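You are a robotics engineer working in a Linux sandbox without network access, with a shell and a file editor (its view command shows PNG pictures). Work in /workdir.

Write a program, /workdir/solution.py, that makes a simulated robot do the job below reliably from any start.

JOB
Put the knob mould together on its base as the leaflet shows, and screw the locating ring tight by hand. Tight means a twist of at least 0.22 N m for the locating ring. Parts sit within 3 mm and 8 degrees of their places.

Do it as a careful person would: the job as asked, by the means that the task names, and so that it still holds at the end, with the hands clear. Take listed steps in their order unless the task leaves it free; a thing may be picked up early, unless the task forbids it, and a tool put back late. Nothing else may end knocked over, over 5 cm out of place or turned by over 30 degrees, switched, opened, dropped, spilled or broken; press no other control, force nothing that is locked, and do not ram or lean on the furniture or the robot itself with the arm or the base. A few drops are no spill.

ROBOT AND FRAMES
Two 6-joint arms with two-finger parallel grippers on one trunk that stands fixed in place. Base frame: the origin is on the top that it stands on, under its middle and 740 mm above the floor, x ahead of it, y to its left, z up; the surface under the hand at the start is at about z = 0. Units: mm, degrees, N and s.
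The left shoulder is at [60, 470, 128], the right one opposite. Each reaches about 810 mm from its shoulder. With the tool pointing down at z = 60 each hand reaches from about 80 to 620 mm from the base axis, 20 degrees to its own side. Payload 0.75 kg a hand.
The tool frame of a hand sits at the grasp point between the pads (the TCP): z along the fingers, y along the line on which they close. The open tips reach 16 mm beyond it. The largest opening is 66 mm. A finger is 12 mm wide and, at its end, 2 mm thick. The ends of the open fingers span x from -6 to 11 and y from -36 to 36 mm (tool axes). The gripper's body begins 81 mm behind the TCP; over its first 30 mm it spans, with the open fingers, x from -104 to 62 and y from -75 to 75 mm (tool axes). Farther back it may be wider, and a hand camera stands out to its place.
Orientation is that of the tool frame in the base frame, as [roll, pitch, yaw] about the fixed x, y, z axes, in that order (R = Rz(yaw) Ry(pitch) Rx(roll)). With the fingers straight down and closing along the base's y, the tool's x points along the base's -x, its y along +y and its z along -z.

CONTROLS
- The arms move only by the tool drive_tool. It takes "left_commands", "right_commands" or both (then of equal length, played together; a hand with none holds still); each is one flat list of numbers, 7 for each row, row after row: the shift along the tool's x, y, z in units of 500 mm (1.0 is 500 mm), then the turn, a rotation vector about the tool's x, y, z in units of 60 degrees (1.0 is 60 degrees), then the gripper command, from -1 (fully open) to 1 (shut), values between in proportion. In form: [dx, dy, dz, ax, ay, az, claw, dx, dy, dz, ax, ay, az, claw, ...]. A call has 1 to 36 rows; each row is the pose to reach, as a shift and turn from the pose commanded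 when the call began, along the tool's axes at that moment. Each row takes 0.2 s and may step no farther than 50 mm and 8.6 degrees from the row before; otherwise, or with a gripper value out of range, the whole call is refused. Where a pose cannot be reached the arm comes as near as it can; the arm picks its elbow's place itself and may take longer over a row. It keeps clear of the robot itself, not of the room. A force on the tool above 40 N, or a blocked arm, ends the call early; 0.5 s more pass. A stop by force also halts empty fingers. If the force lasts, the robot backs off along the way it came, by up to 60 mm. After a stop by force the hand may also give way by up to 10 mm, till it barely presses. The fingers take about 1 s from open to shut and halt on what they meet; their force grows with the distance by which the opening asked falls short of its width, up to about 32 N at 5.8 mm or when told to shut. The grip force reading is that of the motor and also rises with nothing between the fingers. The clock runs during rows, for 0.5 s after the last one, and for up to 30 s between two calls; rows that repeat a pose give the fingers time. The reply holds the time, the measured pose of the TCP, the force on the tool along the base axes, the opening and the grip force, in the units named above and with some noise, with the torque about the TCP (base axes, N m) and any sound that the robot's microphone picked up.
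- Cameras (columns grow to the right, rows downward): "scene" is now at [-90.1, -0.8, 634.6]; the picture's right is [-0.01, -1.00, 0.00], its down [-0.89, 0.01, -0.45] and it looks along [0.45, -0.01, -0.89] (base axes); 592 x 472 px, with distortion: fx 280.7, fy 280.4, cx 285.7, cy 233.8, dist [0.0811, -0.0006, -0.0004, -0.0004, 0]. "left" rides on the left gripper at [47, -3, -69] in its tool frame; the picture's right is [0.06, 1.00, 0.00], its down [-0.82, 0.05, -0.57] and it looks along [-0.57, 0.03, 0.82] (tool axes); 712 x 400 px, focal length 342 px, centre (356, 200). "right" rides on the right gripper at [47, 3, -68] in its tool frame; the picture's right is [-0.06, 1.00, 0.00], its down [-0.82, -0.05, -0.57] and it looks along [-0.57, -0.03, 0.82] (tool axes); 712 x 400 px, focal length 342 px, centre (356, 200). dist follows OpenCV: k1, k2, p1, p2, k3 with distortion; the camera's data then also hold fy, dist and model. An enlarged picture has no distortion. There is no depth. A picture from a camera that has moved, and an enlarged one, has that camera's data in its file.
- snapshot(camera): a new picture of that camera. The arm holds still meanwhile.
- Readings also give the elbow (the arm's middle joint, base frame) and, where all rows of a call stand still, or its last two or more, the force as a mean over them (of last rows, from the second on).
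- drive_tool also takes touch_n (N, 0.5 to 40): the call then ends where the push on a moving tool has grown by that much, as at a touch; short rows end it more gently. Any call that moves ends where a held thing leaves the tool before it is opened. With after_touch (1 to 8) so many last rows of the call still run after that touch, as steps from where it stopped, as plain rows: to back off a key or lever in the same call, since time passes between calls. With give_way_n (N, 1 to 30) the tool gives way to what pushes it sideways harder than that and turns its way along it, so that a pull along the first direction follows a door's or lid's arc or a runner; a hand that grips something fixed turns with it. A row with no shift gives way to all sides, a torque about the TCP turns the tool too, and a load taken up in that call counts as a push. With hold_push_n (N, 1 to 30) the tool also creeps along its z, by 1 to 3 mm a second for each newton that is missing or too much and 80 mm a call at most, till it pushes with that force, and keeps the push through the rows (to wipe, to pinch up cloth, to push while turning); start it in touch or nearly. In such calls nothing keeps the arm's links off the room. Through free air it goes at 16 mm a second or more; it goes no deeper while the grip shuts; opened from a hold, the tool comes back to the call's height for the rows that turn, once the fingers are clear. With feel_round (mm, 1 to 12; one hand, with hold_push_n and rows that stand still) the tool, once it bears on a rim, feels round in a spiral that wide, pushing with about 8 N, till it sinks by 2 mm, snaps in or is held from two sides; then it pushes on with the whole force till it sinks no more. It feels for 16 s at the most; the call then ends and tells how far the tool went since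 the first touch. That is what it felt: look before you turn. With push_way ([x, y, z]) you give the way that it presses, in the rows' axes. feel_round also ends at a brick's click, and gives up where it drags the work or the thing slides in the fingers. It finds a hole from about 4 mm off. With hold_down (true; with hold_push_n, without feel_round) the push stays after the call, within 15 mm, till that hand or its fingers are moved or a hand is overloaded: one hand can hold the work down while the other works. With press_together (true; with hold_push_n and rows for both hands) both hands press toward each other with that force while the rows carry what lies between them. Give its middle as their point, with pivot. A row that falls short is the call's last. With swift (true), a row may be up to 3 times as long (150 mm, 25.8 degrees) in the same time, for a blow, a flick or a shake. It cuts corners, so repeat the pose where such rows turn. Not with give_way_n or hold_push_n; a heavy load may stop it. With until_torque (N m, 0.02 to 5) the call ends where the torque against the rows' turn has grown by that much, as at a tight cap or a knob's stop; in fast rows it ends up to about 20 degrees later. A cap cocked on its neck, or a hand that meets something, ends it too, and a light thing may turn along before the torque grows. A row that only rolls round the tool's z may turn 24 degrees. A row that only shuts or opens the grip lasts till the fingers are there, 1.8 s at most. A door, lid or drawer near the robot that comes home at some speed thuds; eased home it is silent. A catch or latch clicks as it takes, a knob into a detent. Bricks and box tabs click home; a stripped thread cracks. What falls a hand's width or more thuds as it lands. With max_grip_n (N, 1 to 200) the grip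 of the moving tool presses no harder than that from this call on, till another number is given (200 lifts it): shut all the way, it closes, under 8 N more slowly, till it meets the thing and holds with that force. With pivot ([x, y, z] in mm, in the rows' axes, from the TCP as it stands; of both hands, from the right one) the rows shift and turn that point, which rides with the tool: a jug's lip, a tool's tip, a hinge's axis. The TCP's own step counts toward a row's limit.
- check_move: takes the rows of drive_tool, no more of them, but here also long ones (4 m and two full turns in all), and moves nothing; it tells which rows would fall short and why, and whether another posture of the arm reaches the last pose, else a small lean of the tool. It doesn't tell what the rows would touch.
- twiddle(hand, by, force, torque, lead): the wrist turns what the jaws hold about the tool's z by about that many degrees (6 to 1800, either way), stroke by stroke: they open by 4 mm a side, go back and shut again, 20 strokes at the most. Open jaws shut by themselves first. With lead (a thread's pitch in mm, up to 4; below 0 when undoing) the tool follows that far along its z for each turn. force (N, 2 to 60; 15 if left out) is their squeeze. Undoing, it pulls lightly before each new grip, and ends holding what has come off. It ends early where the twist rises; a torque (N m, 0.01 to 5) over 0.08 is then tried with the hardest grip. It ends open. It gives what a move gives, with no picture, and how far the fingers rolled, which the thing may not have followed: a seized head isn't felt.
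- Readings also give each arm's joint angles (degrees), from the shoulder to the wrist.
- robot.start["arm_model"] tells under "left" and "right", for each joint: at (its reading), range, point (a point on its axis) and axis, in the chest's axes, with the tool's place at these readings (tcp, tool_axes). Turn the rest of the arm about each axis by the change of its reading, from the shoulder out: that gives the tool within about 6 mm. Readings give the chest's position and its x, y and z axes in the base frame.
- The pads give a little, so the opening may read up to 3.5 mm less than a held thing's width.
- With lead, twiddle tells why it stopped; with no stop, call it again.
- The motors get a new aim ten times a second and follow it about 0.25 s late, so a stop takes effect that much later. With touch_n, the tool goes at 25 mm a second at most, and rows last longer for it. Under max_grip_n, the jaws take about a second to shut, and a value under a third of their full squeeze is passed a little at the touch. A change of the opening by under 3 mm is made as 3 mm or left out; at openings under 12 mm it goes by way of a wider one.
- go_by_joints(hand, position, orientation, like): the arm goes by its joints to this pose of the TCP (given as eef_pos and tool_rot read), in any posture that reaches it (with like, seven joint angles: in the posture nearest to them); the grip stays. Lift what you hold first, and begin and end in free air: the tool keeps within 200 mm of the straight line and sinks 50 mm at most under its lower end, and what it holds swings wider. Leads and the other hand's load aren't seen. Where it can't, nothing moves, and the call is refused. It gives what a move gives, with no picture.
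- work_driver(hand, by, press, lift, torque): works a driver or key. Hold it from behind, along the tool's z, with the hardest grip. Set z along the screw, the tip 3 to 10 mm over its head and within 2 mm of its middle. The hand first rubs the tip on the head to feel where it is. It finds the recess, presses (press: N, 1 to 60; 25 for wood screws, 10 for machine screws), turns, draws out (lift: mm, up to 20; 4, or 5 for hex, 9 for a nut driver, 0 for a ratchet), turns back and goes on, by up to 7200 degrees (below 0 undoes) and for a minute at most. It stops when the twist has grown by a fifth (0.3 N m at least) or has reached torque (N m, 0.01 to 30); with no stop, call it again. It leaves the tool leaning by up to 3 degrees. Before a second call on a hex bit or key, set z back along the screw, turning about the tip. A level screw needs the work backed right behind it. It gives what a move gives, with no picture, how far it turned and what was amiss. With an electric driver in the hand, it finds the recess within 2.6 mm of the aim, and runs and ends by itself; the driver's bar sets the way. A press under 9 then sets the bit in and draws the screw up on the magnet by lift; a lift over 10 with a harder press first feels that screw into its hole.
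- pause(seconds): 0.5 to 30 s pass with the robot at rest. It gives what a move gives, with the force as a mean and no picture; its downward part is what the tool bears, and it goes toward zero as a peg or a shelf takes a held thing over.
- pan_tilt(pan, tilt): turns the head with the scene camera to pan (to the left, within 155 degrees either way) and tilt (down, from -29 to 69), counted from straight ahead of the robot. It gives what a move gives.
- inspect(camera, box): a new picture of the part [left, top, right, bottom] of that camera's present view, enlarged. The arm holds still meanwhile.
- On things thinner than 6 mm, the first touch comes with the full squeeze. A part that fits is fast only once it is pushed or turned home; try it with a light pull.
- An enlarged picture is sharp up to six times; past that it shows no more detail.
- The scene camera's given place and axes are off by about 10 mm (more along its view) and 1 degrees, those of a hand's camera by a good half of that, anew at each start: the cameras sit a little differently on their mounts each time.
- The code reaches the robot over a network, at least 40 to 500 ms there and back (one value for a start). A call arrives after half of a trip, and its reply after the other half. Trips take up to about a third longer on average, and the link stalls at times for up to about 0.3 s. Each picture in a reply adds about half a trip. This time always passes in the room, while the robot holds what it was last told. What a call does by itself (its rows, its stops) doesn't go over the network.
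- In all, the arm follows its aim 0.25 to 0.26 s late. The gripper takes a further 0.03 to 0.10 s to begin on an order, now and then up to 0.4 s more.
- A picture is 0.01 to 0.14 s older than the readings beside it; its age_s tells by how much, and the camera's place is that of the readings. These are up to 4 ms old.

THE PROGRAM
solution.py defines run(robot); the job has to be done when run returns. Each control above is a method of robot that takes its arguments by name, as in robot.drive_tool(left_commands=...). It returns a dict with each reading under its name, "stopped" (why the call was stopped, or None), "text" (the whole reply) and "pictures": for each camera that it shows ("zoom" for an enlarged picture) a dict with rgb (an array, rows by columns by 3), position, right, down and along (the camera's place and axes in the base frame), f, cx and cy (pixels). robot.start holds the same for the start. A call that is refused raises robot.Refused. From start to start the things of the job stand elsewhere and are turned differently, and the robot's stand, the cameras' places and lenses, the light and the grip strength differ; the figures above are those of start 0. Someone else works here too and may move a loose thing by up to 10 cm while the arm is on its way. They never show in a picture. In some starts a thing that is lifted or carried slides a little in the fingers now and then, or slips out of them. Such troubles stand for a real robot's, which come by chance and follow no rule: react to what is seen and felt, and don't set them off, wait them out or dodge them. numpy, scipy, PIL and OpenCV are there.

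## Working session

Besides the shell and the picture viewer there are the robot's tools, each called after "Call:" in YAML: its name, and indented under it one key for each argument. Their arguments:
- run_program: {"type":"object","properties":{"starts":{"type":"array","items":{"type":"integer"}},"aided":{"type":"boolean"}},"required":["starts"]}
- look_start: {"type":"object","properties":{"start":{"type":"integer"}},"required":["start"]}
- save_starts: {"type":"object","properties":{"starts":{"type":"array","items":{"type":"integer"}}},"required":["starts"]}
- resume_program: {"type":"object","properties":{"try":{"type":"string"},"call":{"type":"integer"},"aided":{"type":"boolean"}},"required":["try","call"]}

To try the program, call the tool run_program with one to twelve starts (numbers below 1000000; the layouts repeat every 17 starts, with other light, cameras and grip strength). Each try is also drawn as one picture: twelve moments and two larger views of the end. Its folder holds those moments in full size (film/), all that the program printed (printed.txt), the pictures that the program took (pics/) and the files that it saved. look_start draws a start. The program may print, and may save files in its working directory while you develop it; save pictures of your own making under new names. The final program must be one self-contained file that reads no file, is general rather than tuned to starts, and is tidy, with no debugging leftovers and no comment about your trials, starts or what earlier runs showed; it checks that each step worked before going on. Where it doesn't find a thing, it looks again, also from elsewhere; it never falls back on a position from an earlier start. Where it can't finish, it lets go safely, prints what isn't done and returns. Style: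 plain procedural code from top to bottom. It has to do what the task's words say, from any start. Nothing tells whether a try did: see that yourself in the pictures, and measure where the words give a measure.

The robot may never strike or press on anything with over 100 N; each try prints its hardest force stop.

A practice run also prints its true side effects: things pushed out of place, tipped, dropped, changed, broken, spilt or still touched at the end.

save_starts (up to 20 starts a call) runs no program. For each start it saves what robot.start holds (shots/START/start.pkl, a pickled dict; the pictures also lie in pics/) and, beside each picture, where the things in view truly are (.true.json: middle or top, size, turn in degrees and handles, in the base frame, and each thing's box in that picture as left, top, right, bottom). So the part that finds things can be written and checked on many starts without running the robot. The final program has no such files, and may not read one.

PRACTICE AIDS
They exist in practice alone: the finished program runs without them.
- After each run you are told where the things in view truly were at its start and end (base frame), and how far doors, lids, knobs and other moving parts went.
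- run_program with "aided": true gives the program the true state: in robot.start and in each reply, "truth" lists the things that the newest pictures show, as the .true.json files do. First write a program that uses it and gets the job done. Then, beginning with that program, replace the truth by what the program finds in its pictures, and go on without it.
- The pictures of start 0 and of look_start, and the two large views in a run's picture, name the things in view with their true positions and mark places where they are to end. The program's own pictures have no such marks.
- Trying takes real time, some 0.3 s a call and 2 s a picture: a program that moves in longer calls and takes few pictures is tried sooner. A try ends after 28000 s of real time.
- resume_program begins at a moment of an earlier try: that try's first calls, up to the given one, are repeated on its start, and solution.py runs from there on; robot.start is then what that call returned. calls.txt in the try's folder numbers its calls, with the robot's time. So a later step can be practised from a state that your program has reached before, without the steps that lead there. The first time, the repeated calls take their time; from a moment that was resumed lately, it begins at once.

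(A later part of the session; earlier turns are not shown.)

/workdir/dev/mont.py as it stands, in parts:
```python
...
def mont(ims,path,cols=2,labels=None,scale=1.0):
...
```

```bash
cd /workdir && cat src/c_arm.py src/d_models.py src/e_move.py
```

```text
# ---------------------------------------------------------------- arm kinematics
# Joints: waist, shoulder, elbow, forearm roll, wrist pitch, wrist roll.

JOINT_LOW = np.array([-150, -165, 16, -110, 14, -165]) * DEG
JOINT_HIGH = np.array([150, -12, 150, 110, 121, 165]) * DEG


def frames(arm, q):
    """The frames at the elbow, the wrist and the tool."""
    elbow = shift(*arm['shoulder']) @ turn(2, q[0]) @ turn(1, q[1]) @ shift(arm['upper']) @ turn(1, q[2])
    wrist = elbow @ turn(0, q[3]) @ shift(arm['fore']) @ turn(1, q[4])
    return elbow, wrist, wrist @ turn(0, q[5]) @ shift(arm['hand']) @ turn(1, math.pi / 2)


def forward(arm, q):
    return frames(arm, q)[2]


def inverse(arm, tool):
    """Joints for a tool pose; out of reach, the arm comes out stretched toward it."""
    wrist = tool[:3, 3] - arm['hand'] * tool[:3, 2] - arm['shoulder']
    upper, fore = arm['upper'], arm['fore']
    elbow = math.acos(min(1.0, max(-1.0, (wrist @ wrist - upper ** 2 - fore ** 2) / (2 * upper * fore))))
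    shoulder = -math.atan2(wrist[2], math.hypot(wrist[0], wrist[1])) \
        - math.atan2(fore * math.sin(elbow), upper + fore * math.cos(elbow))
    rest = (turn(2, heading(wrist)) @ turn(1, shoulder + elbow)).T @ tool @ turn(1, -math.pi / 2)
    return np.array([heading(wrist), shoulder, elbow, math.atan2(rest[1, 0], -rest[2, 0]),
                     math.acos(min(1.0, max(-1.0, rest[0, 0]))), math.atan2(rest[0, 1], rest[0, 2])])


def joint_room(q):
    """How far the joints are from their limits; below zero they are beyond."""
    return float(min((q - JOINT_LOW).min(), (JOINT_HIGH - q).min()))


def weight_load(arm, q):
    """The share of the arm's own weight that bends each joint, about 1 on a level shoulder."""
    elbow, wrist, tool = frames(arm, q)
    out = np.array([math.cos(q[0]), math.sin(q[0]), 0.0])
    hand = 0.8 * (carry(tool, (-10, 0, -100)) - wrist[:3, 3])
    fore = hand + 1.3 * (wrist[:3, 3] - elbow[:3, 3])
    upper = fore + 2.2 * (elbow[:3, 3] - arm['shoulder'])
    moment = np.cross(UP, hand)
    return np.array([0, upper @ out, fore @ out, moment @ elbow[:3, 0], moment @ wrist[:3, 1], 0]) / 1000


def joint_error(arm, q):
    """True joints minus read joints."""
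    return arm['offset'] + arm['give'] * weight_load(arm, q)


def true_tool(arm):
    return forward(arm, arm['q'])


def reported_camera(picture):
    left, _, right = np.linalg.svd(np.c_[picture['right'], picture['down'], picture['along']])
    return pose(left @ right, picture['position'])


def reported_tool(reply, name):
    return pose(Rotation.from_euler('xyz', reply[name + '_tool_rot'], degrees=True).as_matrix(),
                reply[name + '_eef_pos'])


def take_readings(world, reply):
    for name, arm in world['arms'].items():
        arm['read'] = inverse(arm, reported_tool(reply, name))
        arm['q'] = arm['read'] + joint_error(arm, arm['read'])
        arm['width'] = reply[name + '_width']


def new_arm(start, name):
    model = start['arm_model'][name]
    points = np.array(model['point'])
    picture = start['pictures'][name]
    mount = invert(reported_tool(start, name)) @ reported_camera(picture)
    return {'name': name, 'side': 1 if name == 'left' else -1,
            'shoulder': points[1] + start['chest position'],
            'upper': norm(points[3] - points[1]), 'fore': norm(points[5] - points[3]),
            'hand': norm(np.array(model['tcp']) - points[5]),
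            'lens': {'f': picture['f'], 'centre': np.array([picture['cx'], picture['cy']]),
                     'size': np.array(picture['rgb'].shape[1::-1])},
            'offset': np.zeros(6), 'give': np.zeros(6), 'mount': mount,
            'lead': np.zeros((2, 6)), 'aim': None, 'claw': -1.0, 'held': None}



# ---------------------------------------------------------------- the hand and the parts (mm)

@functools.cache
def finger_solids(width, margin=0.0):
    """The two fingers in the tool's frame, grown by a margin."""
    solids = []
    for side in (1, -1):
        corners = [(-0.4, 0, 16), (9.4, 0, 16), (-0.4, 2.2, 16), (9.4, 2.2, 16), (-17.3, 4.7, -30), (19, 4.7, -30),
                   (-14, 18, -20), (16.6, 18, -20), (-30, 9, -62), (25, 9, -62), (-30, 40, -62), (25, 40, -62)]
        solids.append(hull([(x, side * (width / 2 + y), z) for x, y, z in corners], margin))
    return solids


def finger_model(width):
    lines = []
    for side in (1, -1):
        y = side * width / 2
        lines += [((-0.39, y, 16), (9.39, y, 16)), ((-0.39, y, 16), (-17.24, y + side * 4.7, -30)),
                  ((9.39, y + side * 2.23, 16), (16.6, y + side * 17.91, -20))]
    return shape(lines=lines)


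HAND = [box(-104, 62, -34, 34, -150, -81), box(-45, 45, -75, 75, -150, -76), box(30, 66, -26, 26, -90, -52),
        box(-35, 35, -45, 45, -235, -150)]
FOREARM, UPPER_ARM = [box(-30, 310, -45, 45, -35, 35)], [box(0, 320, -50, 50, -45, 45)]


def arm_solids(arm, q, width):
    elbow, _, tool = frames(arm, q)
    return placed(tool, finger_solids(round(width)) + HAND) + placed(elbow, FOREARM) \
        + placed(shift(*arm['shoulder']) @ turn(2, q[0]) @ turn(1, q[1]), UPPER_ARM)


LEAFLET = hull([(x, y, z) for x, z in ((0, 0), (94, 265), (99, 265), (193, 0)) for y in (-212, 212)])


def holes(ys, top, radius, bevel):
    """The rims of bevelled holes in a row along y."""
    return [rim for y in ys for rim in ((0, y, top, radius + bevel), (0, y, top - bevel, radius, bevel))]


BASE = shape(boxes=[(-27, 27, 48, 80, 14, 48), (-27, 27, -80, -48, 14, 48)], rods=[(0, 0, 5, 14, 32)],
             rims=holes((64, -64), 48, 6.1, 1.2) + [(0, 0, 34, 3), (0, 0, 32, 5), (0, 0, 14, 5)],
             lines=loop(-45, 45, -100, 100, 1.5) + loop(-45, 45, -100, 100, 12.5) + loop(-43.5, 43.5, -98.5, 98.5, 14),
             cores=[hull([(a * (45 - inset), b * (100 - inset), z) for a in (1, -1) for b in (1, -1)
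                          for z, inset in ((0, 0), (12.5, 0), (14, 1.5))])])


# ---------------------------------------------------------------- moving the arms
# A joint stops short of its aim by a lag that depends on the way it last went. The aims lead by that lag.

def lags(arm, q):
    """Aim minus reading, for joints that go down (row 0) and up (row 1)."""
    load = weight_load(arm, q)
    return arm['lead'] + DEG * np.array([[-0.15, -3.7 * load[1], -2.1 * load[2], -0.18, -0.22, -0.22],
                                         [0.15, 0.0, 0.0, 0.18, 0.22, 0.22]])


def as_row(arm, back, q, claw):
    step = to_vector(back @ forward(arm, q))
    return [float(value) for value in (*step[:3] / 500, *step[3:] / (60 * DEG), claw)]


def in_steps(arm, start, end, stride=45.0):
    """Joint values from start to end, so near each other that each can be a row."""
    tools = [forward(arm, start + (end - start) * t) for t in np.linspace(0, 1, 9)]
    steps = np.array([to_vector(invert(a) @ b) for a, b in zip(tools, tools[1:])])
    size = max(np.linalg.norm(steps[:, :3], axis=1).max() / stride, np.linalg.norm(steps[:, 3:], axis=1).max() / (7.5 * DEG))
    count = int(8 * size) + 1
    return [start + (end - start) * (k + 1) / count for k in range(count)]


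def send(world, arm, aims, **options):
    """Drive through these joint aims. Returns why the robot stopped, or None."""
    aims = [q for start, end in zip([arm['aim']] + aims, aims) for q in in_steps(arm, start, end, 48.0)]
    for first in range(0, len(aims), 21):
        back, some = invert(forward(arm, arm['aim'])), aims[first:first + 21]
        rows = {arm['name'] + '_commands': [value for q in some for value in as_row(arm, back, q, arm['claw'])]}
        if norm(some[-1] - arm['aim']) > 4 * DEG and 'every row' not in world['robot'].check_move(**rows)['text']:
            print(world['robot'].check_move(**rows)['text'])  #dev
            raise Trouble(f"the {arm['name']} arm cannot go that way")
        reply = world['robot'].drive_tool(**rows, **options)
        take_readings(world, reply)
        arm['aim'] = some[-1]
        if reply['stopped']:
            print('STOP', reply['text'])  #dev
            arm['aim'] = arm['read']
            return reply['stopped']
    return None


def steer(world, arm, path, nudge=False, learn=True, **options):
    """Follow a path of true joint values. A nudge of the wrist makes the robot take up even a tiny change."""
    aims, last, began = [], arm['read'], arm['read']
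    way, aim = np.zeros(6, int), arm['aim']
    for q in path:
        read = q - joint_error(arm, q)
        moves = abs(read - last) > 0.02 * DEG
        turned = moves & (way != np.sign(read - last))
        way = np.where(moves, np.sign(read - last), way).astype(int)
        if turned.any() and len(path) > 1:
            aims.append(np.where(turned, last + lags(arm, last)[(way > 0) * 1, range(6)], aim))
        aim = np.where(moves, read + lags(arm, read)[(way > 0) * 1, range(6)], aim)
        aims.append(aim)
        last = np.where(moves, read, last)
    if nudge:
        way[5] = way[5] or 1
        aim[5] = last[5] + lags(arm, last)[int(way[5] > 0), 5]
        aims.insert(-1, aim - (0, 0, 0, 0, 0, way[5] * 2 * DEG))
    stopped = send(world, arm, aims + [aim] * 2, **options)
    if learn and not stopped:
        moved = way * (arm['read'] - began) > 0.1 * DEG
        miss = aim - arm['read'] - lags(arm, arm['read'])[(way > 0) * 1, range(6)]
        for joint in np.flatnonzero(way):
            if moved[joint] or nudge:
                arm['lead'][int(way[joint] > 0), joint] += np.clip(miss[joint], -DEG, DEG) * (0.7 if nudge else 0.4)
    return stopped


def glide(world, arm, waypoints):
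    """Go by the joints through free air."""
    aims, last = [arm['aim']], arm['read']
    for q in waypoints:
        read = q - joint_error(arm, q)
        aims += in_steps(arm, aims[-1], read + lags(arm, read)[(read > last) * 1, range(6)])
        last = read
    if send(world, arm, aims[1:] + aims[-1:] * 2):
        raise Trouble(f"the {arm['name']} arm met something")


def straight(arm, tool, stride):
    """Joint values along the straight line to a tool pose."""
    start = true_tool(arm)
    step = to_vector(invert(start) @ tool)
    count = int(max(norm(step[:3]) / stride, norm(step[3:]) / (4 * DEG))) + 1
    return [inverse(arm, start @ from_vector(step * (k + 1) / count)) for k in range(count)]


def slide(world, arm, tool, stride=12.0, **options):
    return steer(world, arm, straight(arm, tool, stride), **options)


def settle(world, arm, tool, tip=np.zeros(3), tolerance=0.4, rounds=7):
    """Bring a point of the tool to its place. What is left of a miss to the side is made up by the wrist,
    whose joints give the finest steps. Returns that miss."""
    goal = carry(tool, tip)
    for attempt in range(rounds + 1):
        now = true_tool(arm)
        miss, twist = goal - carry(now, tip), to_vector(tool @ invert(now))[3:]
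        rough = abs(miss[2]) > 1.2 or norm(miss[:2]) > 2.5 or norm(twist[:2]) > 1.2 * DEG
        print('   settle', miss.round(2), (twist / DEG).round(2))  #dev
        if attempt == rounds or not rough and norm(miss[:2]) < tolerance and abs(twist[2]) < tolerance * 0.8 * DEG:
            return norm(miss[:2])
        q = inverse(arm, tool)
        if not rough:
            nudged = [forward(arm, arm['q'] + 1e-4 * unit) for unit in np.eye(6)[3:]]
            slopes = [np.r_[(carry(t, tip) - carry(now, tip))[:2], to_vector(t @ invert(now))[5]] for t in nudged]
            q = arm['q'] + np.r_[0, 0, 0, np.linalg.solve(np.transpose(slopes), np.r_[miss[:2], twist[2]]) * 1e-4]
        if steer(world, arm, [q], nudge=True):
            raise Trouble(f"the {arm['name']} hand met something")


def set_jaws(world, arm, width, **options):
    arm['claw'] = float(np.clip(1 - width / 33.5, -1, 1))
    send(world, arm, [arm['aim']] * 3, **options)
```

```bash
cd /workdir && cat src/f_see.py
```

```text
# ---------------------------------------------------------------- taking pictures and calibrating the arms

def as_view(world, arm, picture):
    view = {'arm': arm, 'rgb': picture['rgb'], 'f': picture['f'], 'read': arm['read'], 'width': arm['width'],
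            'centre': np.array([picture['cx'], picture['cy']]) - 0.5,
            'others': [(other, other['q'], other['width']) for other in world['arms'].values() if other is not arm]}
    return place_view(view)


def place_view(view):
    """Work out where the camera stood, and which parts of its picture the robot left clear."""
    arm = view['arm']
    view['camera'] = forward(arm, view['read'] + joint_error(arm, view['read'])) @ arm['mount']
    rows, columns = np.mgrid[2:view['rgb'].shape[0] + 2:4, 2:view['rgb'].shape[1] + 2:4]
    ways = rays(view, np.c_[columns.ravel(), rows.ravel()])
    covered = hidden(placed(invert(arm['mount']), finger_solids(round(view['width']), 1.0)), np.zeros(3), ways * 200)
    view['clear'] = cv2.erode((~covered).reshape(rows.shape).astype(np.uint8), np.ones((3, 3))) > 0
    return view


def snap(world, arm, centre=None, span=None):
    """A picture of the hand's camera; with a centre and a span (mm), enlarged to show about that much."""
    if centre is None:
        return as_view(world, arm, world['robot'].snapshot(camera=arm['name'])['pictures'][arm['name']])
    whole = arm['lens']
    near = carry(invert(true_tool(arm) @ arm['mount']), centre)
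    half = whole['size'] / 2 * np.clip(span * whole['f'] / max(near[2], 30) / whole['size'][1], 1 / 6, 0.9)
    middle = np.clip(project(whole, near), half, whole['size'] - half)
    reply = world['robot'].inspect(camera=arm['name'], box=[int(edge) for edge in (*middle - half, *middle + half)])
    return as_view(world, arm, reply['pictures']['zoom'])


def fit_mount(arm, views):
    """Find the camera's true place on the hand from the fingers, which stay dark in all pictures."""
    rgb = np.minimum(np.sort([view['rgb'] for view in views], 0)[-2], 110)
    view = {'rgb': rgb, 'f': views[0]['f'], 'centre': views[0]['centre'], 'clear': views[0]['clear'] | True}
    models = [finger_model(views[0]['width'])]
    for scale, reaches in ((1, (12, 8, 4, 2)), (0.4, (4, 2)), (0.2, (4, 2, 1.5))):
        def layout(x):
            return [arm['mount'] @ from_vector(x * scale * np.array([6, 6, 7, 0.04, 0.04, 0.04]))], [np.eye(4)]
        fit = refine([view], models, layout, search([view], models, layout, np.zeros(6), range(6), tries=6000),
                     reaches=reaches)
        arm['mount'] = layout(fit['x'])[0][0]
    if fit['support'][0] < 0.7:
        raise Trouble(f"the {arm['name']} camera does not show its fingers")


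def swayed(camera, about, x, reach, angle):
    """A camera's pose, shifted and turned about a point by x times reach (mm) and angle."""
    return shift(*about) @ from_vector(x * np.repeat([reach, angle], 3)) @ shift(*-np.array(about)) @ camera


def fit_camera(view, models, places, reach, angle, blockers=()):
    """Correct a view's camera on things whose places are known."""
    def layout(x):
        return [swayed(view['camera'], places[0][:3, 3], x, reach, angle)], places
    x = search([view], models, layout, np.zeros(6), range(6), blockers, tries=4000 if reach > 3 else 1000)
    fit = refine([view], models, layout, x, blockers, (8, 4, 2.5, 1.5) if reach > 3 else (3, 2, 1.5))
    fit['camera'] = layout(fit['x'])[0][0]
    fit['spread'] = np.sqrt(np.diag(fit['covariance'])) * np.repeat([reach, angle], 3)
    return fit


def calibrate(world):
    """Find the joints' errors and the base's place from all sights of the base so far."""
    arms = list(world['arms'].values())
    start = world['base']['pose']

    def misses(x):
        for k, arm in enumerate(arms):
            arm['offset'] = x[12 * k:12 * k + 6] * 2.5 * DEG
            arm['give'] = x[12 * k + 6:12 * k + 12] * DEG
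        world['base']['pose'] = shift(*x[24:26] * 50) @ start @ turn(2, x[26] * 0.2)
        rows = [x]
        for sight in world['sights']:
            arm = sight['arm']
            camera = forward(arm, sight['read'] + joint_error(arm, sight['read'])) @ arm['mount']
            miss = to_vector(invert(world['base']['pose']) @ camera @ sight['base'])
            sight['miss'] = miss  #dev
            rows.append(miss / np.hypot(sight['spread'], np.repeat([0.6, 0.15 * DEG], 3)))
        return np.concatenate(rows)

    x = np.r_[np.concatenate([np.r_[arm['offset'] / 2.5, arm['give']] for arm in arms]) / DEG, 0, 0, 0]
    x = least_squares(misses, x, max_nfev=4).x
    misses(least_squares(misses, x, loss='soft_l1', f_scale=2, max_nfev=8).x)
    for arm in arms:
        arm['q'] = arm['read'] + joint_error(arm, arm['read'])


def note_sight(world, view, fit, base):
    world['sights'].append({'arm': view['arm'], 'read': view['read'], 'base': invert(fit['camera']) @ base,
                            'spread': fit['spread']})


# ---------------------------------------------------------------- finding things on the table

CELL, CORNER, GRID = 2.0, np.array([-60.0, -680.0]), (390, 710)


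def colours(view):
    """Per pixel: green over red, green over blue and brightness, in logarithms, less those of the table."""
    if 'colours' not in view:
        red, green, blue = np.log(cv2.GaussianBlur(view['rgb'].astype(np.float32), (0, 0), 0.8) + 8).transpose(2, 0, 1)
        tones = np.dstack([green - red, green - blue, (red + green + blue) / 3])
        table = tones[(tones[..., 0] > 0.2) & (tones[..., 1] > 0.05)]
        view['colours'] = tones - (np.median(table, 0) if len(table) > 2000 else np.float32([0.43, 0.25, 4.5]))
    return view['colours']


def table_map(views, height=8.0):
    """The table from above: how many views show each cell, in how many it is bare, and its colour if not."""
    cells = np.dstack([*(np.indices(GRID) * CELL + CORNER[:, None, None]), np.full(GRID, height)])
    shown, bare, colour = np.zeros(GRID), np.zeros(GRID), np.zeros(GRID + (3,))
    for view in views:
        near = carry(invert(view['camera']), cells)
        pixels = project(view, near).astype(np.float32)
        seen = inside(view, pixels, 2) & (near[..., 2] > 40) & (near[..., 2] < 2.3 * view['camera'][2, 3])
        seen[seen] = view['clear'][tuple((pixels[seen][:, ::-1] // 4).astype(int).T)]
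        tones = cv2.remap(colours(view), pixels, None, cv2.INTER_LINEAR)
        plain = np.hypot(tones[..., 0], tones[..., 1]) < 0.27
        shown += seen
        bare += seen & plain
        colour += tones * (seen & ~plain)[..., None]
    return shown, bare, colour / np.maximum(shown - bare, 1)[..., None]


def patches(mask, colour):
    """The connected patches of a mask of the table, each with its middle, size, turn and colour."""
    mask = cv2.morphologyEx(mask.astype(np.uint8), cv2.MORPH_OPEN, np.ones((2, 2)))
    count, labels, stats, _ = cv2.connectedComponentsWithStats(mask)
    found = []
    for label in np.flatnonzero(stats[1:, 4] >= 12) + 1:
        cells = np.argwhere(labels == label)
        middle, size, angle = cv2.minAreaRect((cells * CELL + CORNER).astype(np.float32))
        found.append({'middle': np.array(middle), 'length': max(size) + CELL, 'width': min(size) + CELL,
                      'yaw': (angle + 90 * (size[1] > size[0])) * DEG, 'area': len(cells) * CELL ** 2,
                      'colour': np.median(colour[labels == label], 0), 'cells': cells * CELL + CORNER})
    return found


def matches(signal, pattern, yaws, count, apart):
    """The places on the table where a pattern of weighted rectangles (x0, x1, y0, y1) fits a signal best."""
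    reach = int(max(math.hypot(max(-x0, x1), max(-y0, y1)) for (x0, x1, y0, y1), _ in pattern) / CELL) + 1
    across, along = np.mgrid[-reach:reach + 1, -reach:reach + 1] * CELL
    best, best_yaw = np.full(GRID, -9.0), np.zeros(GRID)
    for yaw in yaws:
        x, y = across * math.cos(yaw) + along * math.sin(yaw), along * math.cos(yaw) - across * math.sin(yaw)
        areas = [((x >= x0) & (x < x1) & (y >= y0) & (y < y1), weight) for (x0, x1, y0, y1), weight in pattern]
        kernel = sum(area * weight / area.sum() for area, weight in areas)
        score = cv2.filter2D(np.float32(signal), -1, np.float32(kernel), borderType=cv2.BORDER_CONSTANT)
        best, best_yaw = np.maximum(best, score), np.where(score > best, yaw, best_yaw)
    found = []
    for _ in range(count):
        cell = np.unravel_index(best.argmax(), GRID)
        found.append((best[cell], shift(*np.array(cell) * CELL + CORNER) @ turn(2, best_yaw[cell])))
        cv2.circle(best, (int(cell[1]), int(cell[0])), int(apart / CELL), -9.0, -1)
    return found


def bare_round(view, camera, model, place):
    """The share of the table just round a model that a view shows to be bare."""
    corners = np.array(model['solids'])[:, 1, :, :2].reshape(-1, 2)
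    (x0, y0), (x1, y1) = corners.min(0) - 6, corners.max(0) + 6
    points = carry(place, np.vstack([segment(*line) for line in loop(x0, x1, y0, y1, 0)])[::3, :3])
    pixels = project(view, carry(invert(camera), points[~hidden(placed(place, model['solids']), camera[:3, 3], points)]))
    columns, rows = pixels[inside(view, pixels)].astype(int).T
    tones = colours(view)[rows, columns][view['clear'][rows // 4, columns // 4]]
    return (np.hypot(tones[:, 0], tones[:, 1]) < 0.27).sum() / max(len(tones), 0.25 * len(points))


def shows_base(view, fit, place):
    return fit['support'][0] > 0.55 and fit['borne'].sum() > 110 and bare_round(view, fit['camera'], BASE, place) > 0.8


def base_guesses(view):
    """Where a view has the base, going by its grey patches of about that size."""
    shown, bare, colour = table_map([view], 14.0)
    for patch in patches((shown > 0) & (bare == 0) & (abs(colour[..., 2]) < 0.8), colour):
        if 9000 < patch['area'] < 32000 and patch['length'] > 130 and 70 < patch['width'] < 140:
            missing = max(0.0, 100 - patch['length'] / 2) // 15 * 15
            for slip in {missing, -missing}:
                place = shift(*patch['middle']) @ turn(2, patch['yaw'] + math.pi / 2) @ shift(y=slip)
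                fit = fit_camera(view, [BASE], [place], 9, 3 * DEG)
                fit = fit_camera(dict(view, camera=fit['camera']), [BASE], [place], 4, 2 * DEG)
                if shows_base(view, fit, place):
                    yield {'view': view, 'fit': fit, 'place': place,
                           'pose': view['camera'] @ invert(fit['camera']) @ place}


def find_base(world, views):
    """Find the base in pictures of arms that are not calibrated yet. Returns whether it was found."""
    guesses = [guess for view in views for guess in base_guesses(view)]

    def near(one):
        return [other for other in guesses if norm(one['pose'][:3, 3] - other['pose'][:3, 3]) < 70]
    if not guesses:
        return False
    best = max(guesses, key=lambda one: sum(other['fit']['borne'].sum() for other in near(one)))
    yaw = (heading(best['pose'][:, 0]) + math.pi / 2) % math.pi - math.pi / 2
    world['base'] = {'pose': shift(*best['pose'][:2, 3]) @ turn(2, yaw)}
    for guess in near(best):
        flip = math.pi * (guess['pose'][:3, 0] @ world['base']['pose'][:3, 0] < 0)
        note_sight(world, guess['view'], guess['fit'], guess['place'] @ turn(2, flip))
    calibrate(world)
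    return True


def sight_base(world, view):
    """Add a view of the bare base to the calibration, if it shows it."""
    place = world['base']['pose']
    known = sum(sight['arm'] is view['arm'] for sight in world['sights'])
    fit = {'camera': place_view(view)['camera']}
    for reach in (20, 8, 4)[min(known, 2):]:
        fit = fit_camera(dict(view, camera=fit['camera']), [BASE], [place], reach, min(reach / 4, 3) * DEG)
    if shows_base(view, fit, place):
        world['sights'] = [sight for sight in world['sights'] if sight['read'] is not view['read']]
        note_sight(world, view, fit, place)
        calibrate(world)
```

```bash
cd /workdir && cat src/g_plan.py src/h_find.py dev/hooks.py dev/lib.py dev/build.py dev/survey_main.py dev/dimfit.py
```

```text
# ---------------------------------------------------------------- free space

def robot_solids(arms):
    """The camera mast in the middle, and the foot of each arm."""
    for arm in arms.values():
        x, y, z = arm['shoulder']
        arm['foot'] = [post(x, y, 108, 0, 16), post(x, y, 76, 0, z + 35)]
    return [post(0, 0, 56, 0, 90), box(-110, 35, -40, 40, 0, 720)]


def thing_solids(world, but=()):
    return [solid for thing in world['things'] if thing['state'] != 'held' and not any(thing is b for b in but)
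            for solid in placed(thing['pose'], thing['model']['solids'])]


def other_arm(world, arm):
    return world['arms']['right' if arm['side'] > 0 else 'left']


def moving_solids(arm, q=None):
    """The arm and what it holds."""
    q = arm['q'] if q is None else q
    solids = arm_solids(arm, q, arm['width'])
    return solids + (placed(forward(arm, q) @ arm['grip'], arm['held']['model']['solids']) if arm['held'] else [])


def surroundings(world, arm, but=()):
    other = other_arm(world, arm)
    grown = np.array(moving_solids(other) + world['tall'])
    grown[:, 0, :, 3] -= 8
    return np.array(list(grown) + other['foot'] + thing_solids(world, but))


def room(arm, solids, around):
    """The gap between an arm's solids and the things round it, the table and its own foot."""
    solids = np.array(solids)
    hand = np.delete(solids, (6, 7), 0)
    low, high = solids[:, 1, :, :3].min((0, 1)) - 60, solids[:, 1, :, :3].max((0, 1)) + 60
    near = (around[:, 1, :, :3].max(1) > low).all(1) & (around[:, 1, :, :3].min(1) < high).all(1)
    return min(clearance(solids, around[near]) if near.any() else 60, clearance(hand, arm['foot'] + [solids[7]]) + 10,
               hand[:, 1, :, 2].min() + 2)


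def raised(arm, q, height):
    """The joints with the hand at that height, drawn in or leant as far as its reach demands."""
    tool = forward(arm, q)
    out = np.r_[tool[:2, 3] - arm['shoulder'][:2], 0]
    out /= norm(out)
    for back, lean in ((0, 0), (0, 10), (30, 10), (60, 15), (-50, 0), (100, 20), (-100, 0), (150, 25)):
        place = np.r_[tool[:2, 3] - back * out[:2], max(height, tool[2, 3])]
        lifted = inverse(arm, shift(*place) @ from_vector(np.r_[0, 0, 0, np.cross(out, UP) * lean * DEG]) @ pose(tool[:3, :3]))
        if joint_room(lifted) > 0:
            return lifted
    return q


def route(world, arm, goal, start=None):
    """Waypoints that keep the arm clear of everything on its way to these joint values, or None."""
    start, around = arm['q'] if start is None else start, surroundings(world, arm)
    ends = [room(arm, moving_solids(arm, q), around) for q in (start, goal)]
    ways = [[goal]]
    for height in (130, 180, 250, 340):
        ups = [raised(arm, start, height), raised(arm, goal, height)]
        ways += [[ups[0], goal], [ups[1], goal], ups + [goal]]
    for height in (130, 250, 340):
        ways.append([raised(arm, start, height), raised(arm, arm['home'], height), raised(arm, goal, height), goal])
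    for margin in (35, 18):
        for way in ways:
            path = [q for a, b in zip([start] + way, way) for q in in_steps(arm, a, b, 30)]
            places = np.array([forward(arm, q)[:3, 3] for q in [start] + path])
            need = np.minimum(margin, np.minimum(ends[0] - 2 + 0.12 * np.linalg.norm(places - places[0], axis=1),
                                                 ends[1] - 2 + 0.12 * np.linalg.norm(places - places[-1], axis=1)))
            if all(room(arm, moving_solids(arm, path[k]), around) >= need[k + 1]
                   for k in sorted(range(len(path)), key=lambda k: k % 4)):
                return way
    return None


def travel(world, arm, goal):
    way = route(world, arm, goal)
    if way is None:
        raise Trouble(f"no free way for the {arm['name']} arm")
    glide(world, arm, way)


def viewpoint(arm, target, azimuth, pitch, distance, row):
    """Joints that put a point into that row of the camera's picture, in the middle column."""
    axes = tool_axes(azimuth, pitch) @ arm['mount']
    ray = axes[:3, :3] @ rays(arm['lens'], (arm['lens']['centre'][0], row))
    return inverse(arm, pose(axes[:3, :3], target - ray / norm(ray) * distance) @ invert(arm['mount']))


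def radial(arm, point):
    return heading(np.array(point[:2]) - arm['shoulder'][:2])


def free_at(world, arm, q, margin):
    return joint_room(q) > 0 and room(arm, moving_solids(arm, q), surroundings(world, arm)) > margin


# ---------------------------------------------------------------- the first look round

# Camera x, y (toward the arm's own side), azimuth and pitch.
SCAN = [(250, 300, 0, -15), (250, 200, 0, 3), (250, 200, 0, 20), (280, 140, 0, -10), (160, 150, 0, -15),
        (160, 260, -90, -10), (110, 250, -90, -15), (330, 300, -90, -10), (330, 280, 70, 0), (280, 480, 0, -15)]


def wake(robot):
    start = robot.start
    arms = {name: new_arm(start, name) for name in ('left', 'right')}
    world = {'robot': robot, 'arms': arms, 'sights': [], 'things': [], 'tall': robot_solids(arms)}
    take_readings(world, start)
    for name, arm in sorted(arms.items(), key=lambda item: -item[1]['side'] * true_tool(item[1])[1, 3]):
        tool = shift(230, 360 * arm['side'], 310) @ tool_axes(-30 * DEG * arm['side'], 0)
        angles = Rotation.from_matrix(tool[:3, :3]).as_euler('xyz', degrees=True)
        arm['aim'] = arm['home'] = inverse(arm, tool)
        take_readings(world, robot.go_by_joints(hand=name, position=tool[:3, 3].tolist(), orientation=angles.tolist()))
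    return world


def scan(world, arm, poses):
    views = []
    for x, y, azimuth, pitch in poses:
        q = inverse(arm, shift(x, y * arm['side'], 380) @ tool_axes(azimuth * arm['side'] * DEG, pitch * DEG) @ shift(-47, 0, 69))
        if joint_room(q) > 0:
            glide(world, arm, [q])
            views.append(snap(world, arm))
    glide(world, arm, [arm['home']])
    return views


def tall_things(world, views):
    """The leaflets, which slope back from a long straight foot, and the big things of the neighbours."""
    shown, bare, colour = table_map(views, 2.0)
    taken = (shown > 0) & (bare <= 0.25 * shown)
    signal = np.where(shown > 0, taken * 2.0 - 1, 0.3)
    pattern = [((0, 70, -210, 210), 0.5), ((-14, 0, -210, 210), -0.3), ((0, 40, 210, 240), -0.1), ((0, 40, -240, -210), -0.1)]
    solids = []
    for score, place in matches(signal, pattern, np.arange(-24, 25, 2) * DEG, 3, 380):
        if score > 0.55 and place[0, 3] > 300:
            solids += placed(place, [LEAFLET])
    cells = np.dstack([*(np.indices(GRID) * CELL + CORNER[:, None, None])])
    aside = (abs(cells[..., 1] - world['base']['pose'][1, 3]) > 570) & (cells[..., 0] > 185)
    for patch in patches(cv2.morphologyEx(np.uint8(taken & aside), cv2.MORPH_OPEN, np.ones((15, 15))), colour):
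        (x0, y0), (x1, y1) = patch['cells'].min(0), patch['cells'].max(0)
        if patch['area'] > 3000 and clearance([post(*patch['middle'], 2, 0, 5)], solids + world['tall']) > 0:
            solids.append(box(x0, x1, y0, y1, 0, 270))
    return solids


def calibration_views(world, arm):
    """Look at the base in postures like those of the work."""
    target = carry(world['base']['pose'], (0, 0, 20))
    for swing, pitch, distance, row in ((0, 10, 300, 200), (55, 5, 260, 130), (0, 35, 270, 170), (-55, 20, 260, 130),
                                        (90, -5, 240, 90), (25, -10, 230, 200), (-25, 45, 300, 120), (-90, 0, 240, 90)):
        q = viewpoint(arm, target, radial(arm, target) + swing * DEG * arm['side'], pitch * DEG, distance, row)
        if free_at(world, arm, q, 30) and route(world, arm, q):
            travel(world, arm, q)
            view = snap(world, arm)
            sight_base(world, view)
            yield view
    travel(world, arm, arm['home'])


def look_round(world):
    views = []
    for arm in world['arms'].values():
        own = scan(world, arm, SCAN)
        fit_mount(arm, own)
        views += [place_view(view) for view in own]
    if not find_base(world, views):
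        raise Trouble('the base is not to be seen')
    world['base'].update(kind='base', model=BASE, state='fitted')
    world['things'].append(world['base'])
    for view in views:
        sight_base(world, view)
    mast = world['tall']
    world['tall'] = mast + tall_things(world, [place_view(view) for view in views])
    for arm in world['arms'].values():
        views += calibration_views(world, arm)
    return [place_view(view) for view in views]
def overlay(view,camera,models,places,blockers=(),k=1,im=None):
    if im is None: im=cv2.resize(view['rgb'],None,fx=k,fy=k,interpolation=cv2.INTER_CUBIC)
    solids=list(blockers)+[s for m,p in zip(models,places) for s in placed(p,m['solids'])]
    for n,(m,p) in enumerate(zip(models,places)):
        pts,_=visible(view,camera,m,p,solids)
        for u,v in project(view,carry(invert(camera)@p,pts)):
            cv2.circle(im,(int(((u+.5)*k-.5)*16),int(((v+.5)*k-.5)*16)),10,[(255,0,255),(0,255,255),(255,255,0)][n%3],-1,cv2.LINE_AA,4)
    return im
import os,sys,glob,pickle,time
os.environ['OPENBLAS_NUM_THREADS']='1'
_root=os.path.dirname(os.path.dirname(os.path.abspath(__file__)))
for _f in sorted(glob.glob(_root+'/src/*.py')): exec(compile(open(_f).read(),_f,'exec'))
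exec(open(_root+'/dev/hooks.py').read())
from mont import mont
np.set_printoptions(precision=2,suppress=True,linewidth=170)
def scanlog(s): return pickle.load(open(glob.glob(f'{_root}/runs/01[01]_start{s}/log.pkl')[0],'rb'))
def scanworld(s):
    L=scanlog(s);world={'arms':{n:new_arm(L[0],n) for n in('left','right')},'sights':[]};views=[]
    for d in L[1:]:
        take_readings(world,d['reply']);views.append(as_view(world,world['arms'][d['side']],d['pic']))
    for arm in world['arms'].values(): fit_mount(arm,[v for v in views if v['arm'] is arm])
    for v in views: place_view(v)
    return world,views
import glob,sys,os
root=os.path.dirname(os.path.dirname(os.path.abspath(__file__)))
def text(final=False,skip=()):
    out=''
    for f in sorted(glob.glob(root+'/src/*.py')):
        if os.path.basename(f) in skip: continue
        for l in open(f):
            if final and l.rstrip().endswith('#dev'): continue
            out+=l
    return out
if __name__=='__main__':
    final='final' in sys.argv
    t=text(final)
    if not final: t+='\n'+open(root+'/dev/hooks.py').read()
    for a in sys.argv[1:]:
        if a.endswith('.py'): t+='\n'+open(a).read()
    compile(t,'solution.py','exec');open(root+'/solution.py','w').write(t);print(t.count('\n'),'lines')
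import pickle
def strip(v): return {k:x for k,x in v.items() if k not in('toned','colours','others')}
def run(robot):
    world=wake(robot);views=look_round(world);rng=np.random.default_rng(1)
    T={t['name']:t for t in robot.start['truth']} if 'truth' in robot.start else {}
    B=world['base']['pose'];print('base',B[:2,3].round(1),len(world['sights']))
    extra=[];parts=[];sett=[]
    for arm in world['arms'].values():
        n=0
        for k in range(200):
            tg=carry(world['base']['pose'],(0,0,20))
            q=viewpoint(arm,tg,radial(arm,tg)+rng.uniform(-110,110)*DEG,rng.uniform(-15,55)*DEG,rng.uniform(190,300),rng.uniform(60,200))
            if free_at(world,arm,q,30) and route(world,arm,q):
                travel(world,arm,q);v=snap(world,arm);sight_base(world,v);extra.append(strip(v));n+=1
                if n%3==0:
                    print('SETTLE',arm['name'],(q/DEG).round());settle(world,arm,shift(*rng.normal(size=3)*4)@true_tool(arm),np.array([0,0,30.]),0.25,6)
                if n>=14: break
        travel(world,arm,arm['home'])
    if 'truth' in robot.start and len(robot.start['truth'])>=15:
      for name,t in T.items():
        if name in('mould base','mould leaflet','hot end leaflet'): continue
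        tg=np.array(t['centre']);arm=world['arms']['left' if tg[1]>60 else 'right']
        if 'pillar' in name or 'pin' in name: tg[2]=40
        for sw,pi,ds,row in((0,-15,200,60),(30,25,190,80),(-40,40,200,100),(80,15,200,80)):
            if max(t['size'])>90: ds+=50
            q=viewpoint(arm,tg,radial(arm,tg)+sw*DEG,pi*DEG,ds,row)
            if free_at(world,arm,q,30) and forward(arm,q)[2,3]>95 and route(world,arm,q):
                try: travel(world,arm,q)
                except Trouble as e: print(e);continue
                parts.append((name,t,strip(snap(world,arm,tg,max(max(t['size'])*1.05,70 if 'pi' in name else 0)+8))))
        travel(world,arm,arm['home'])
    del world['robot']
    pickle.dump((world,[strip(v) for v in views],extra,parts),open('log.pkl','wb'))
from lib import *
def dimfit(items,make,par,free,reaches=(3,2,1.5),sig=(2,0.01),verbose=True,dsig=1.0):
    """items: list of dict(view,camera,place); each camera is free by sig; dims shared"""
    par=dict(par);n=len(free)
    for reach in reaches:
        S=[];m0=make(**par);mk=[make(**{**par,f:par[f]+1e-3}) for f in free]
        for it in items:
            v=it['view'];cam=it['camera'];pl=it['place'];rel=invert(cam)@pl;eye=invert(rel)[:3,3]
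            pts,nrm=visible(v,cam,m0,pl,placed(pl,m0['solids'])+it.get('block',[]))
            if len(pts)<8: continue
            o0=outline(m0,eye)[:,:3];idx=[int(np.argmin(abs(o0-p).sum(1))) for p in pts]
            px=project(v,carry(rel,pts));J=[]
            for m in mk:
                o=outline(m,eye)[:,:3]
                if len(o)!=len(o0): raise Exception('count')
                J.append(((project(v,carry(rel,o[idx]))-px)*nrm).sum(1)/1e-3)
            for u in np.eye(6): J.append(((project(v,carry(invert(swayed(cam,pl[:3,3],u*1e-3,*sig))@pl,pts))-px)*nrm).sum(1)/1e-3)
            nz=0.3+0.06*v['f']/rel[2,3];g,met=nearest_edges(v,px,nrm,reach+nz);S.append((it,np.array(J).T,g,met,nz))
        N=n+6*len(S);x=np.zeros(N)
        for k in range(8):
            H=np.eye(N);H[:n,:n]/=dsig**2;b=np.zeros(N);ok=[]
            for i,(it,J,g,met,nz) in enumerate(S):
                ix=np.r_[:n,n+6*i:n+6*i+6];r=(g-J@x[ix])/max(1.5*nz,reach*.4);w=met/(1+r*r)**2/nz**2
                H[np.ix_(ix,ix)]+=(J.T*w)@J;b[ix]+=(J.T*w)@g;ok.append(np.mean(met&(abs(r)<1.3)))
            x=np.linalg.solve(H,b)
        for f,d in zip(free,x): par[f]+=d
        for i,s in enumerate(S): s[0]['camera']=swayed(s[0]['camera'],s[0]['place'][:3,3],x[n+6*i:n+6*i+6],*sig)
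    if verbose: print({f:round(float(par[f]),2) for f in free},'support',np.round(np.mean(ok),2),len(S))
    return par
# fixed sample counts so that dims can be varied
import lib
_seg=lib.segment
def fseg(start,end):
    start,end=np.array(start,float),np.array(end,float);count=40;step=(end-start)/count
    return np.c_[start+np.outer(np.arange(1,count),step),np.tile(np.r_[step,0],(count-1,1))]
def fcirc(x,y,z,radius,depth=0):
    count=48;a=np.arange(count)*2*math.pi/count;c,s,st=np.cos(a),np.sin(a),2*math.pi*radius/count
    return np.c_[x+radius*c,y+radius*s,z+0*c,-st*s,st*c,0*c,depth+0*c]
def fixed_counts(): lib.segment=fseg;lib.circle=fcirc
```

```bash
cd /workdir && cat dev/mont.py dev/layouts.py | head -60; cat > /tmp/a.py <<'E'
import sys;sys.path.insert(0,'dev')
from lib import *
P=pickle.load(open('dev/parts.pkl','rb'))
import collections
print(collections.Counter(p[0] for p in P))
seen=set()
for n,t,v in P:
    if n not in seen: seen.add(n);print(n,t)
print(P[0][2].keys())
E
python /tmp/a.py
```

```text
import cv2,numpy as np
def mont(ims,path,cols=2,labels=None,scale=1.0):
    h=max(i.shape[0] for i in ims);w=max(i.shape[1] for i in ims)
    rows=(len(ims)+cols-1)//cols
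    W=np.zeros((rows*h,cols*w,3),np.uint8)
    for k,i in enumerate(ims):
        i=np.ascontiguousarray(i).copy()
        if labels: cv2.putText(i,str(labels[k]),(5,18),cv2.FONT_HERSHEY_SIMPLEX,0.55,(255,255,0),1,cv2.LINE_AA)
        W[k//cols*h:k//cols*h+i.shape[0],k%cols*w:k%cols*w+i.shape[1]]=i
    if scale!=1: W=cv2.resize(W,None,fx=scale,fy=scale,interpolation=cv2.INTER_AREA)
    cv2.imwrite(path,W[:,:,::-1])
# true places seen in practice (None/missing = not reported)
L={
0:dict(base=(240,10),leaf=(553,-38,-98),ej=(193,216,9),core=(106,329,-161),cav=(382,236,-90),spring=[(385,-171),(245,-460)],insert=[(233,149),(323,-69)],bush=[(138,-226)],ring=[(384,-82)]),
1:dict(base=(290,110),leaf=(605,179,-93),core=(304,333,-87),cav=(408,360,-88),spring=[(296,-63)],insert=[(477,-143),(414,-351)],bush=[(375,220)],ring=[(121,-171)]),
2:dict(base=(190,60),leaf=(507,45,-96),ej=(29,249,-64),core=(170,291,87),cav=(311,178,76),spring=[(131,-86)],insert=[(430,-279),(188,-267)],bush=[(339,-132)],ring=[(128,-182)]),
3:dict(base=(290,60),leaf=(567,142,-98),core=(315,267,-57),cav=(393,70,93),spring=[(440,-149),(247,-243)],insert=[(153,-118),(262,-80)],bush=[(532,-237)],ring=[(247,-391)]),
4:dict(base=(290,10),leaf=(575,-24,-92),ej=(159,209,105),core=(429,166,-91),cav=(464,345,-134),spring=[(337,-409),(284,-302)],insert=[(194,6),(366,-65)],bush=[(418,-177)],ring=[(269,-247)]),
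5:dict(base=(240,110),leaf=(544,13,-86),core=(232,324,-105),cav=(361,326,-110),spring=[(160,32),(356,-210)],insert=[(345,38),(234,-179)],bush=[],ring=[]),
6:dict(base=(290,260),leaf=(605,255,-87),ej=(160,254,-53),core=(238,602,-19),cav=(474,580,84),spring=[(439,274),(219,59)],insert=[(319,-148),(291,130)],bush=[(466,-21)],ring=[(447,117)]),
7:dict(base=(240,10),leaf=(539,-9,-91),ej=(143,299,-75),core=(253,241,-94),cav=(429,341,160),spring=[(30,78),(328,-56)],insert=[(148,-247),(385,-413)],bush=[(244,-313)],ring=[(407,-336)]),
8:dict(base=(290,-40),leaf=(609,-81,-94),core=(343,243,-96),cav=(425,196,-90),spring=[(474,-36)],insert=[(191,67)],bush=[(297,-171)],ring=[(262,-245)]),
9:dict(base=(290,-40),leaf=(595,-32,-91),core=(255,270,89),cav=(482,292,-160),spring=[(509,-363),(262,-183)],insert=[(352,-482),(160,-38)],bush=[],ring=[(404,-292)]),
10:dict(base=(290,60),leaf=(551,-19,-90),core=(262,326,82),cav=(432,398,37),spring=[(206,-231),(230,-301)],insert=[(512,-275),(169,-158)],bush=[(250,-103)],ring=[(404,20)]),
11:dict(base=(240,10),leaf=(551,47,-92),core=(254,352,-91),cav=(362,188,-89),spring=[(362,-174)],insert=[(411,50),(148,-197)],bush=[(473,-205)],ring=[(329,-83)]),
12:dict(base=(290,160),leaf=(547,102,-81),ej=(197,346,22),core=(327,398,-92),cav=(458,481,-170),spring=[(282,-131)],insert=[(160,-195)],bush=[(370,36)],ring=[(470,-242)]),
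13:dict(base=(240,60),leaf=(565,3,-86),ej=(21,217,137),core=(197,325,-83),cav=(354,323,-97),spring=[(394,-3),(220,-345)],insert=[(341,39),(199,-251)],bush=[(112,-20)],ring=[(383,-165)]),
14:dict(base=(290,60),leaf=(534,73,-92),core=(315,304,40),cav=(523,367,-7),spring=[(465,-235)],insert=[(396,86),(141,-201)],bush=[],ring=[(107,-134)]),
15:dict(base=(240,110),leaf=(531,136,-100),core=(289,330,-68),cav=(479,407,177),spring=[(257,-283)],insert=[(340,130),(191,-290)],bush=[(205,-214)],ring=[]),
16:dict(base=(290,60),leaf=(585,49,-92),ej=(164,158,-113),core=(230,330,40),cav=(405,278,79),spring=[(320,-304)],insert=[(442,-200),(243,-196)],bush=[(227,-315)],ring=[(136,-93)]),
}
Counter({'ejector pin': 12, 'guide pillar': 12, 'ejector plate': 10, 'cavity plate': 10, 'core plate': 9, 'return spring': 8, 'locating ring': 8, 'core insert': 7, 'sprue bush': 6})
ejector plate {'name': 'ejector plate', 'centre': [193.0, 216.0, 7.0], 'size': [94.0, 54.0, 14.0], 'yaw': 9.0, 'tilt': 0, 'foot_top_z': [0.0, 14.0]}
core plate {'name': 'core plate', 'centre': [106.0, 329.0, 9.0], 'size': [160.0, 54.0, 18.0], 'yaw': -161.0, 'tilt': 0, 'foot_top_z': [0.0, 18.0]}
cavity plate {'name': 'cavity plate', 'centre': [382.0, 236.0, 14.0], 'size': [160.0, 54.0, 27.0], 'yaw': -90.0, 'tilt': 0, 'foot_top_z': [0.0, 27.0]}
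ejector pin {'name': 'ejector pin', 'centre': [305.0, -205.0, 34.0], 'size': [6.0, 6.0, 60.0], 'yaw': -90.0, 'tilt': 0, 'foot_top_z': [4.0, 64.0]}
guide pillar {'name': 'guide pillar', 'centre': [305.0, -355.0, 37.0], 'size': [12.0, 12.0, 66.0], 'yaw': -90.0, 'tilt': 0, 'foot_top_z': [4.0, 70.0]}
return spring {'name': 'return spring', 'centre': [245.0, -460.0, 10.0], 'size': [15.0, 15.0, 19.0], 'yaw': -128.0, 'tilt': 0, 'foot_top_z': [0.0, 19.0]}
core insert {'name': 'core insert', 'centre': [323.0, -69.0, 10.0], 'size': [24.0, 24.0, 20.0], 'yaw': -75.0, 'tilt': 0, 'foot_top_z': [0.0, 20.0]}
sprue bush {'name': 'sprue bush', 'centre': [138.0, -226.0, 18.0], 'size': [22.0, 22.0, 35.0], 'yaw': -146.0, 'tilt': 0, 'foot_top_z': [0.0, 35.0]}
locating ring {'name': 'locating ring', 'centre': [384.0, -82.0, 10.0], 'size': [42.0, 42.0, 19.0], 'yaw': -32.0, 'tilt': 0, 'foot_top_z': [0.0, 19.0]}
dict_keys(['arm', 'rgb', 'f', 'read', 'width', 'centre', 'camera', 'clear'])
```

View /workdir/start0/pics/000_scene.png

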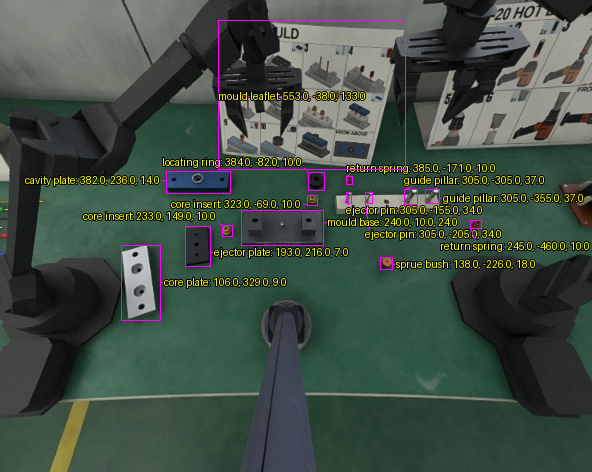

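```bash
cd /workdir && cat > /tmp/a.py <<'E'
import sys;sys.path.insert(0,'dev')
from lib import *
P=pickle.load(open('dev/parts.pkl','rb'))
def pick(names,n):
    out=[]
    for nm in names: out+=[p[2]['rgb'] for p in P if p[0]==nm][:n]
    return out
mont(pick(['ejector plate','core plate'],4),'/tmp/m1.png',2,scale=0.9)
mont(pick(['core insert','sprue bush'],4),'/tmp/m2.png',2,scale=0.9)
E
python /tmp/a.py
```

```text
(no output)
```

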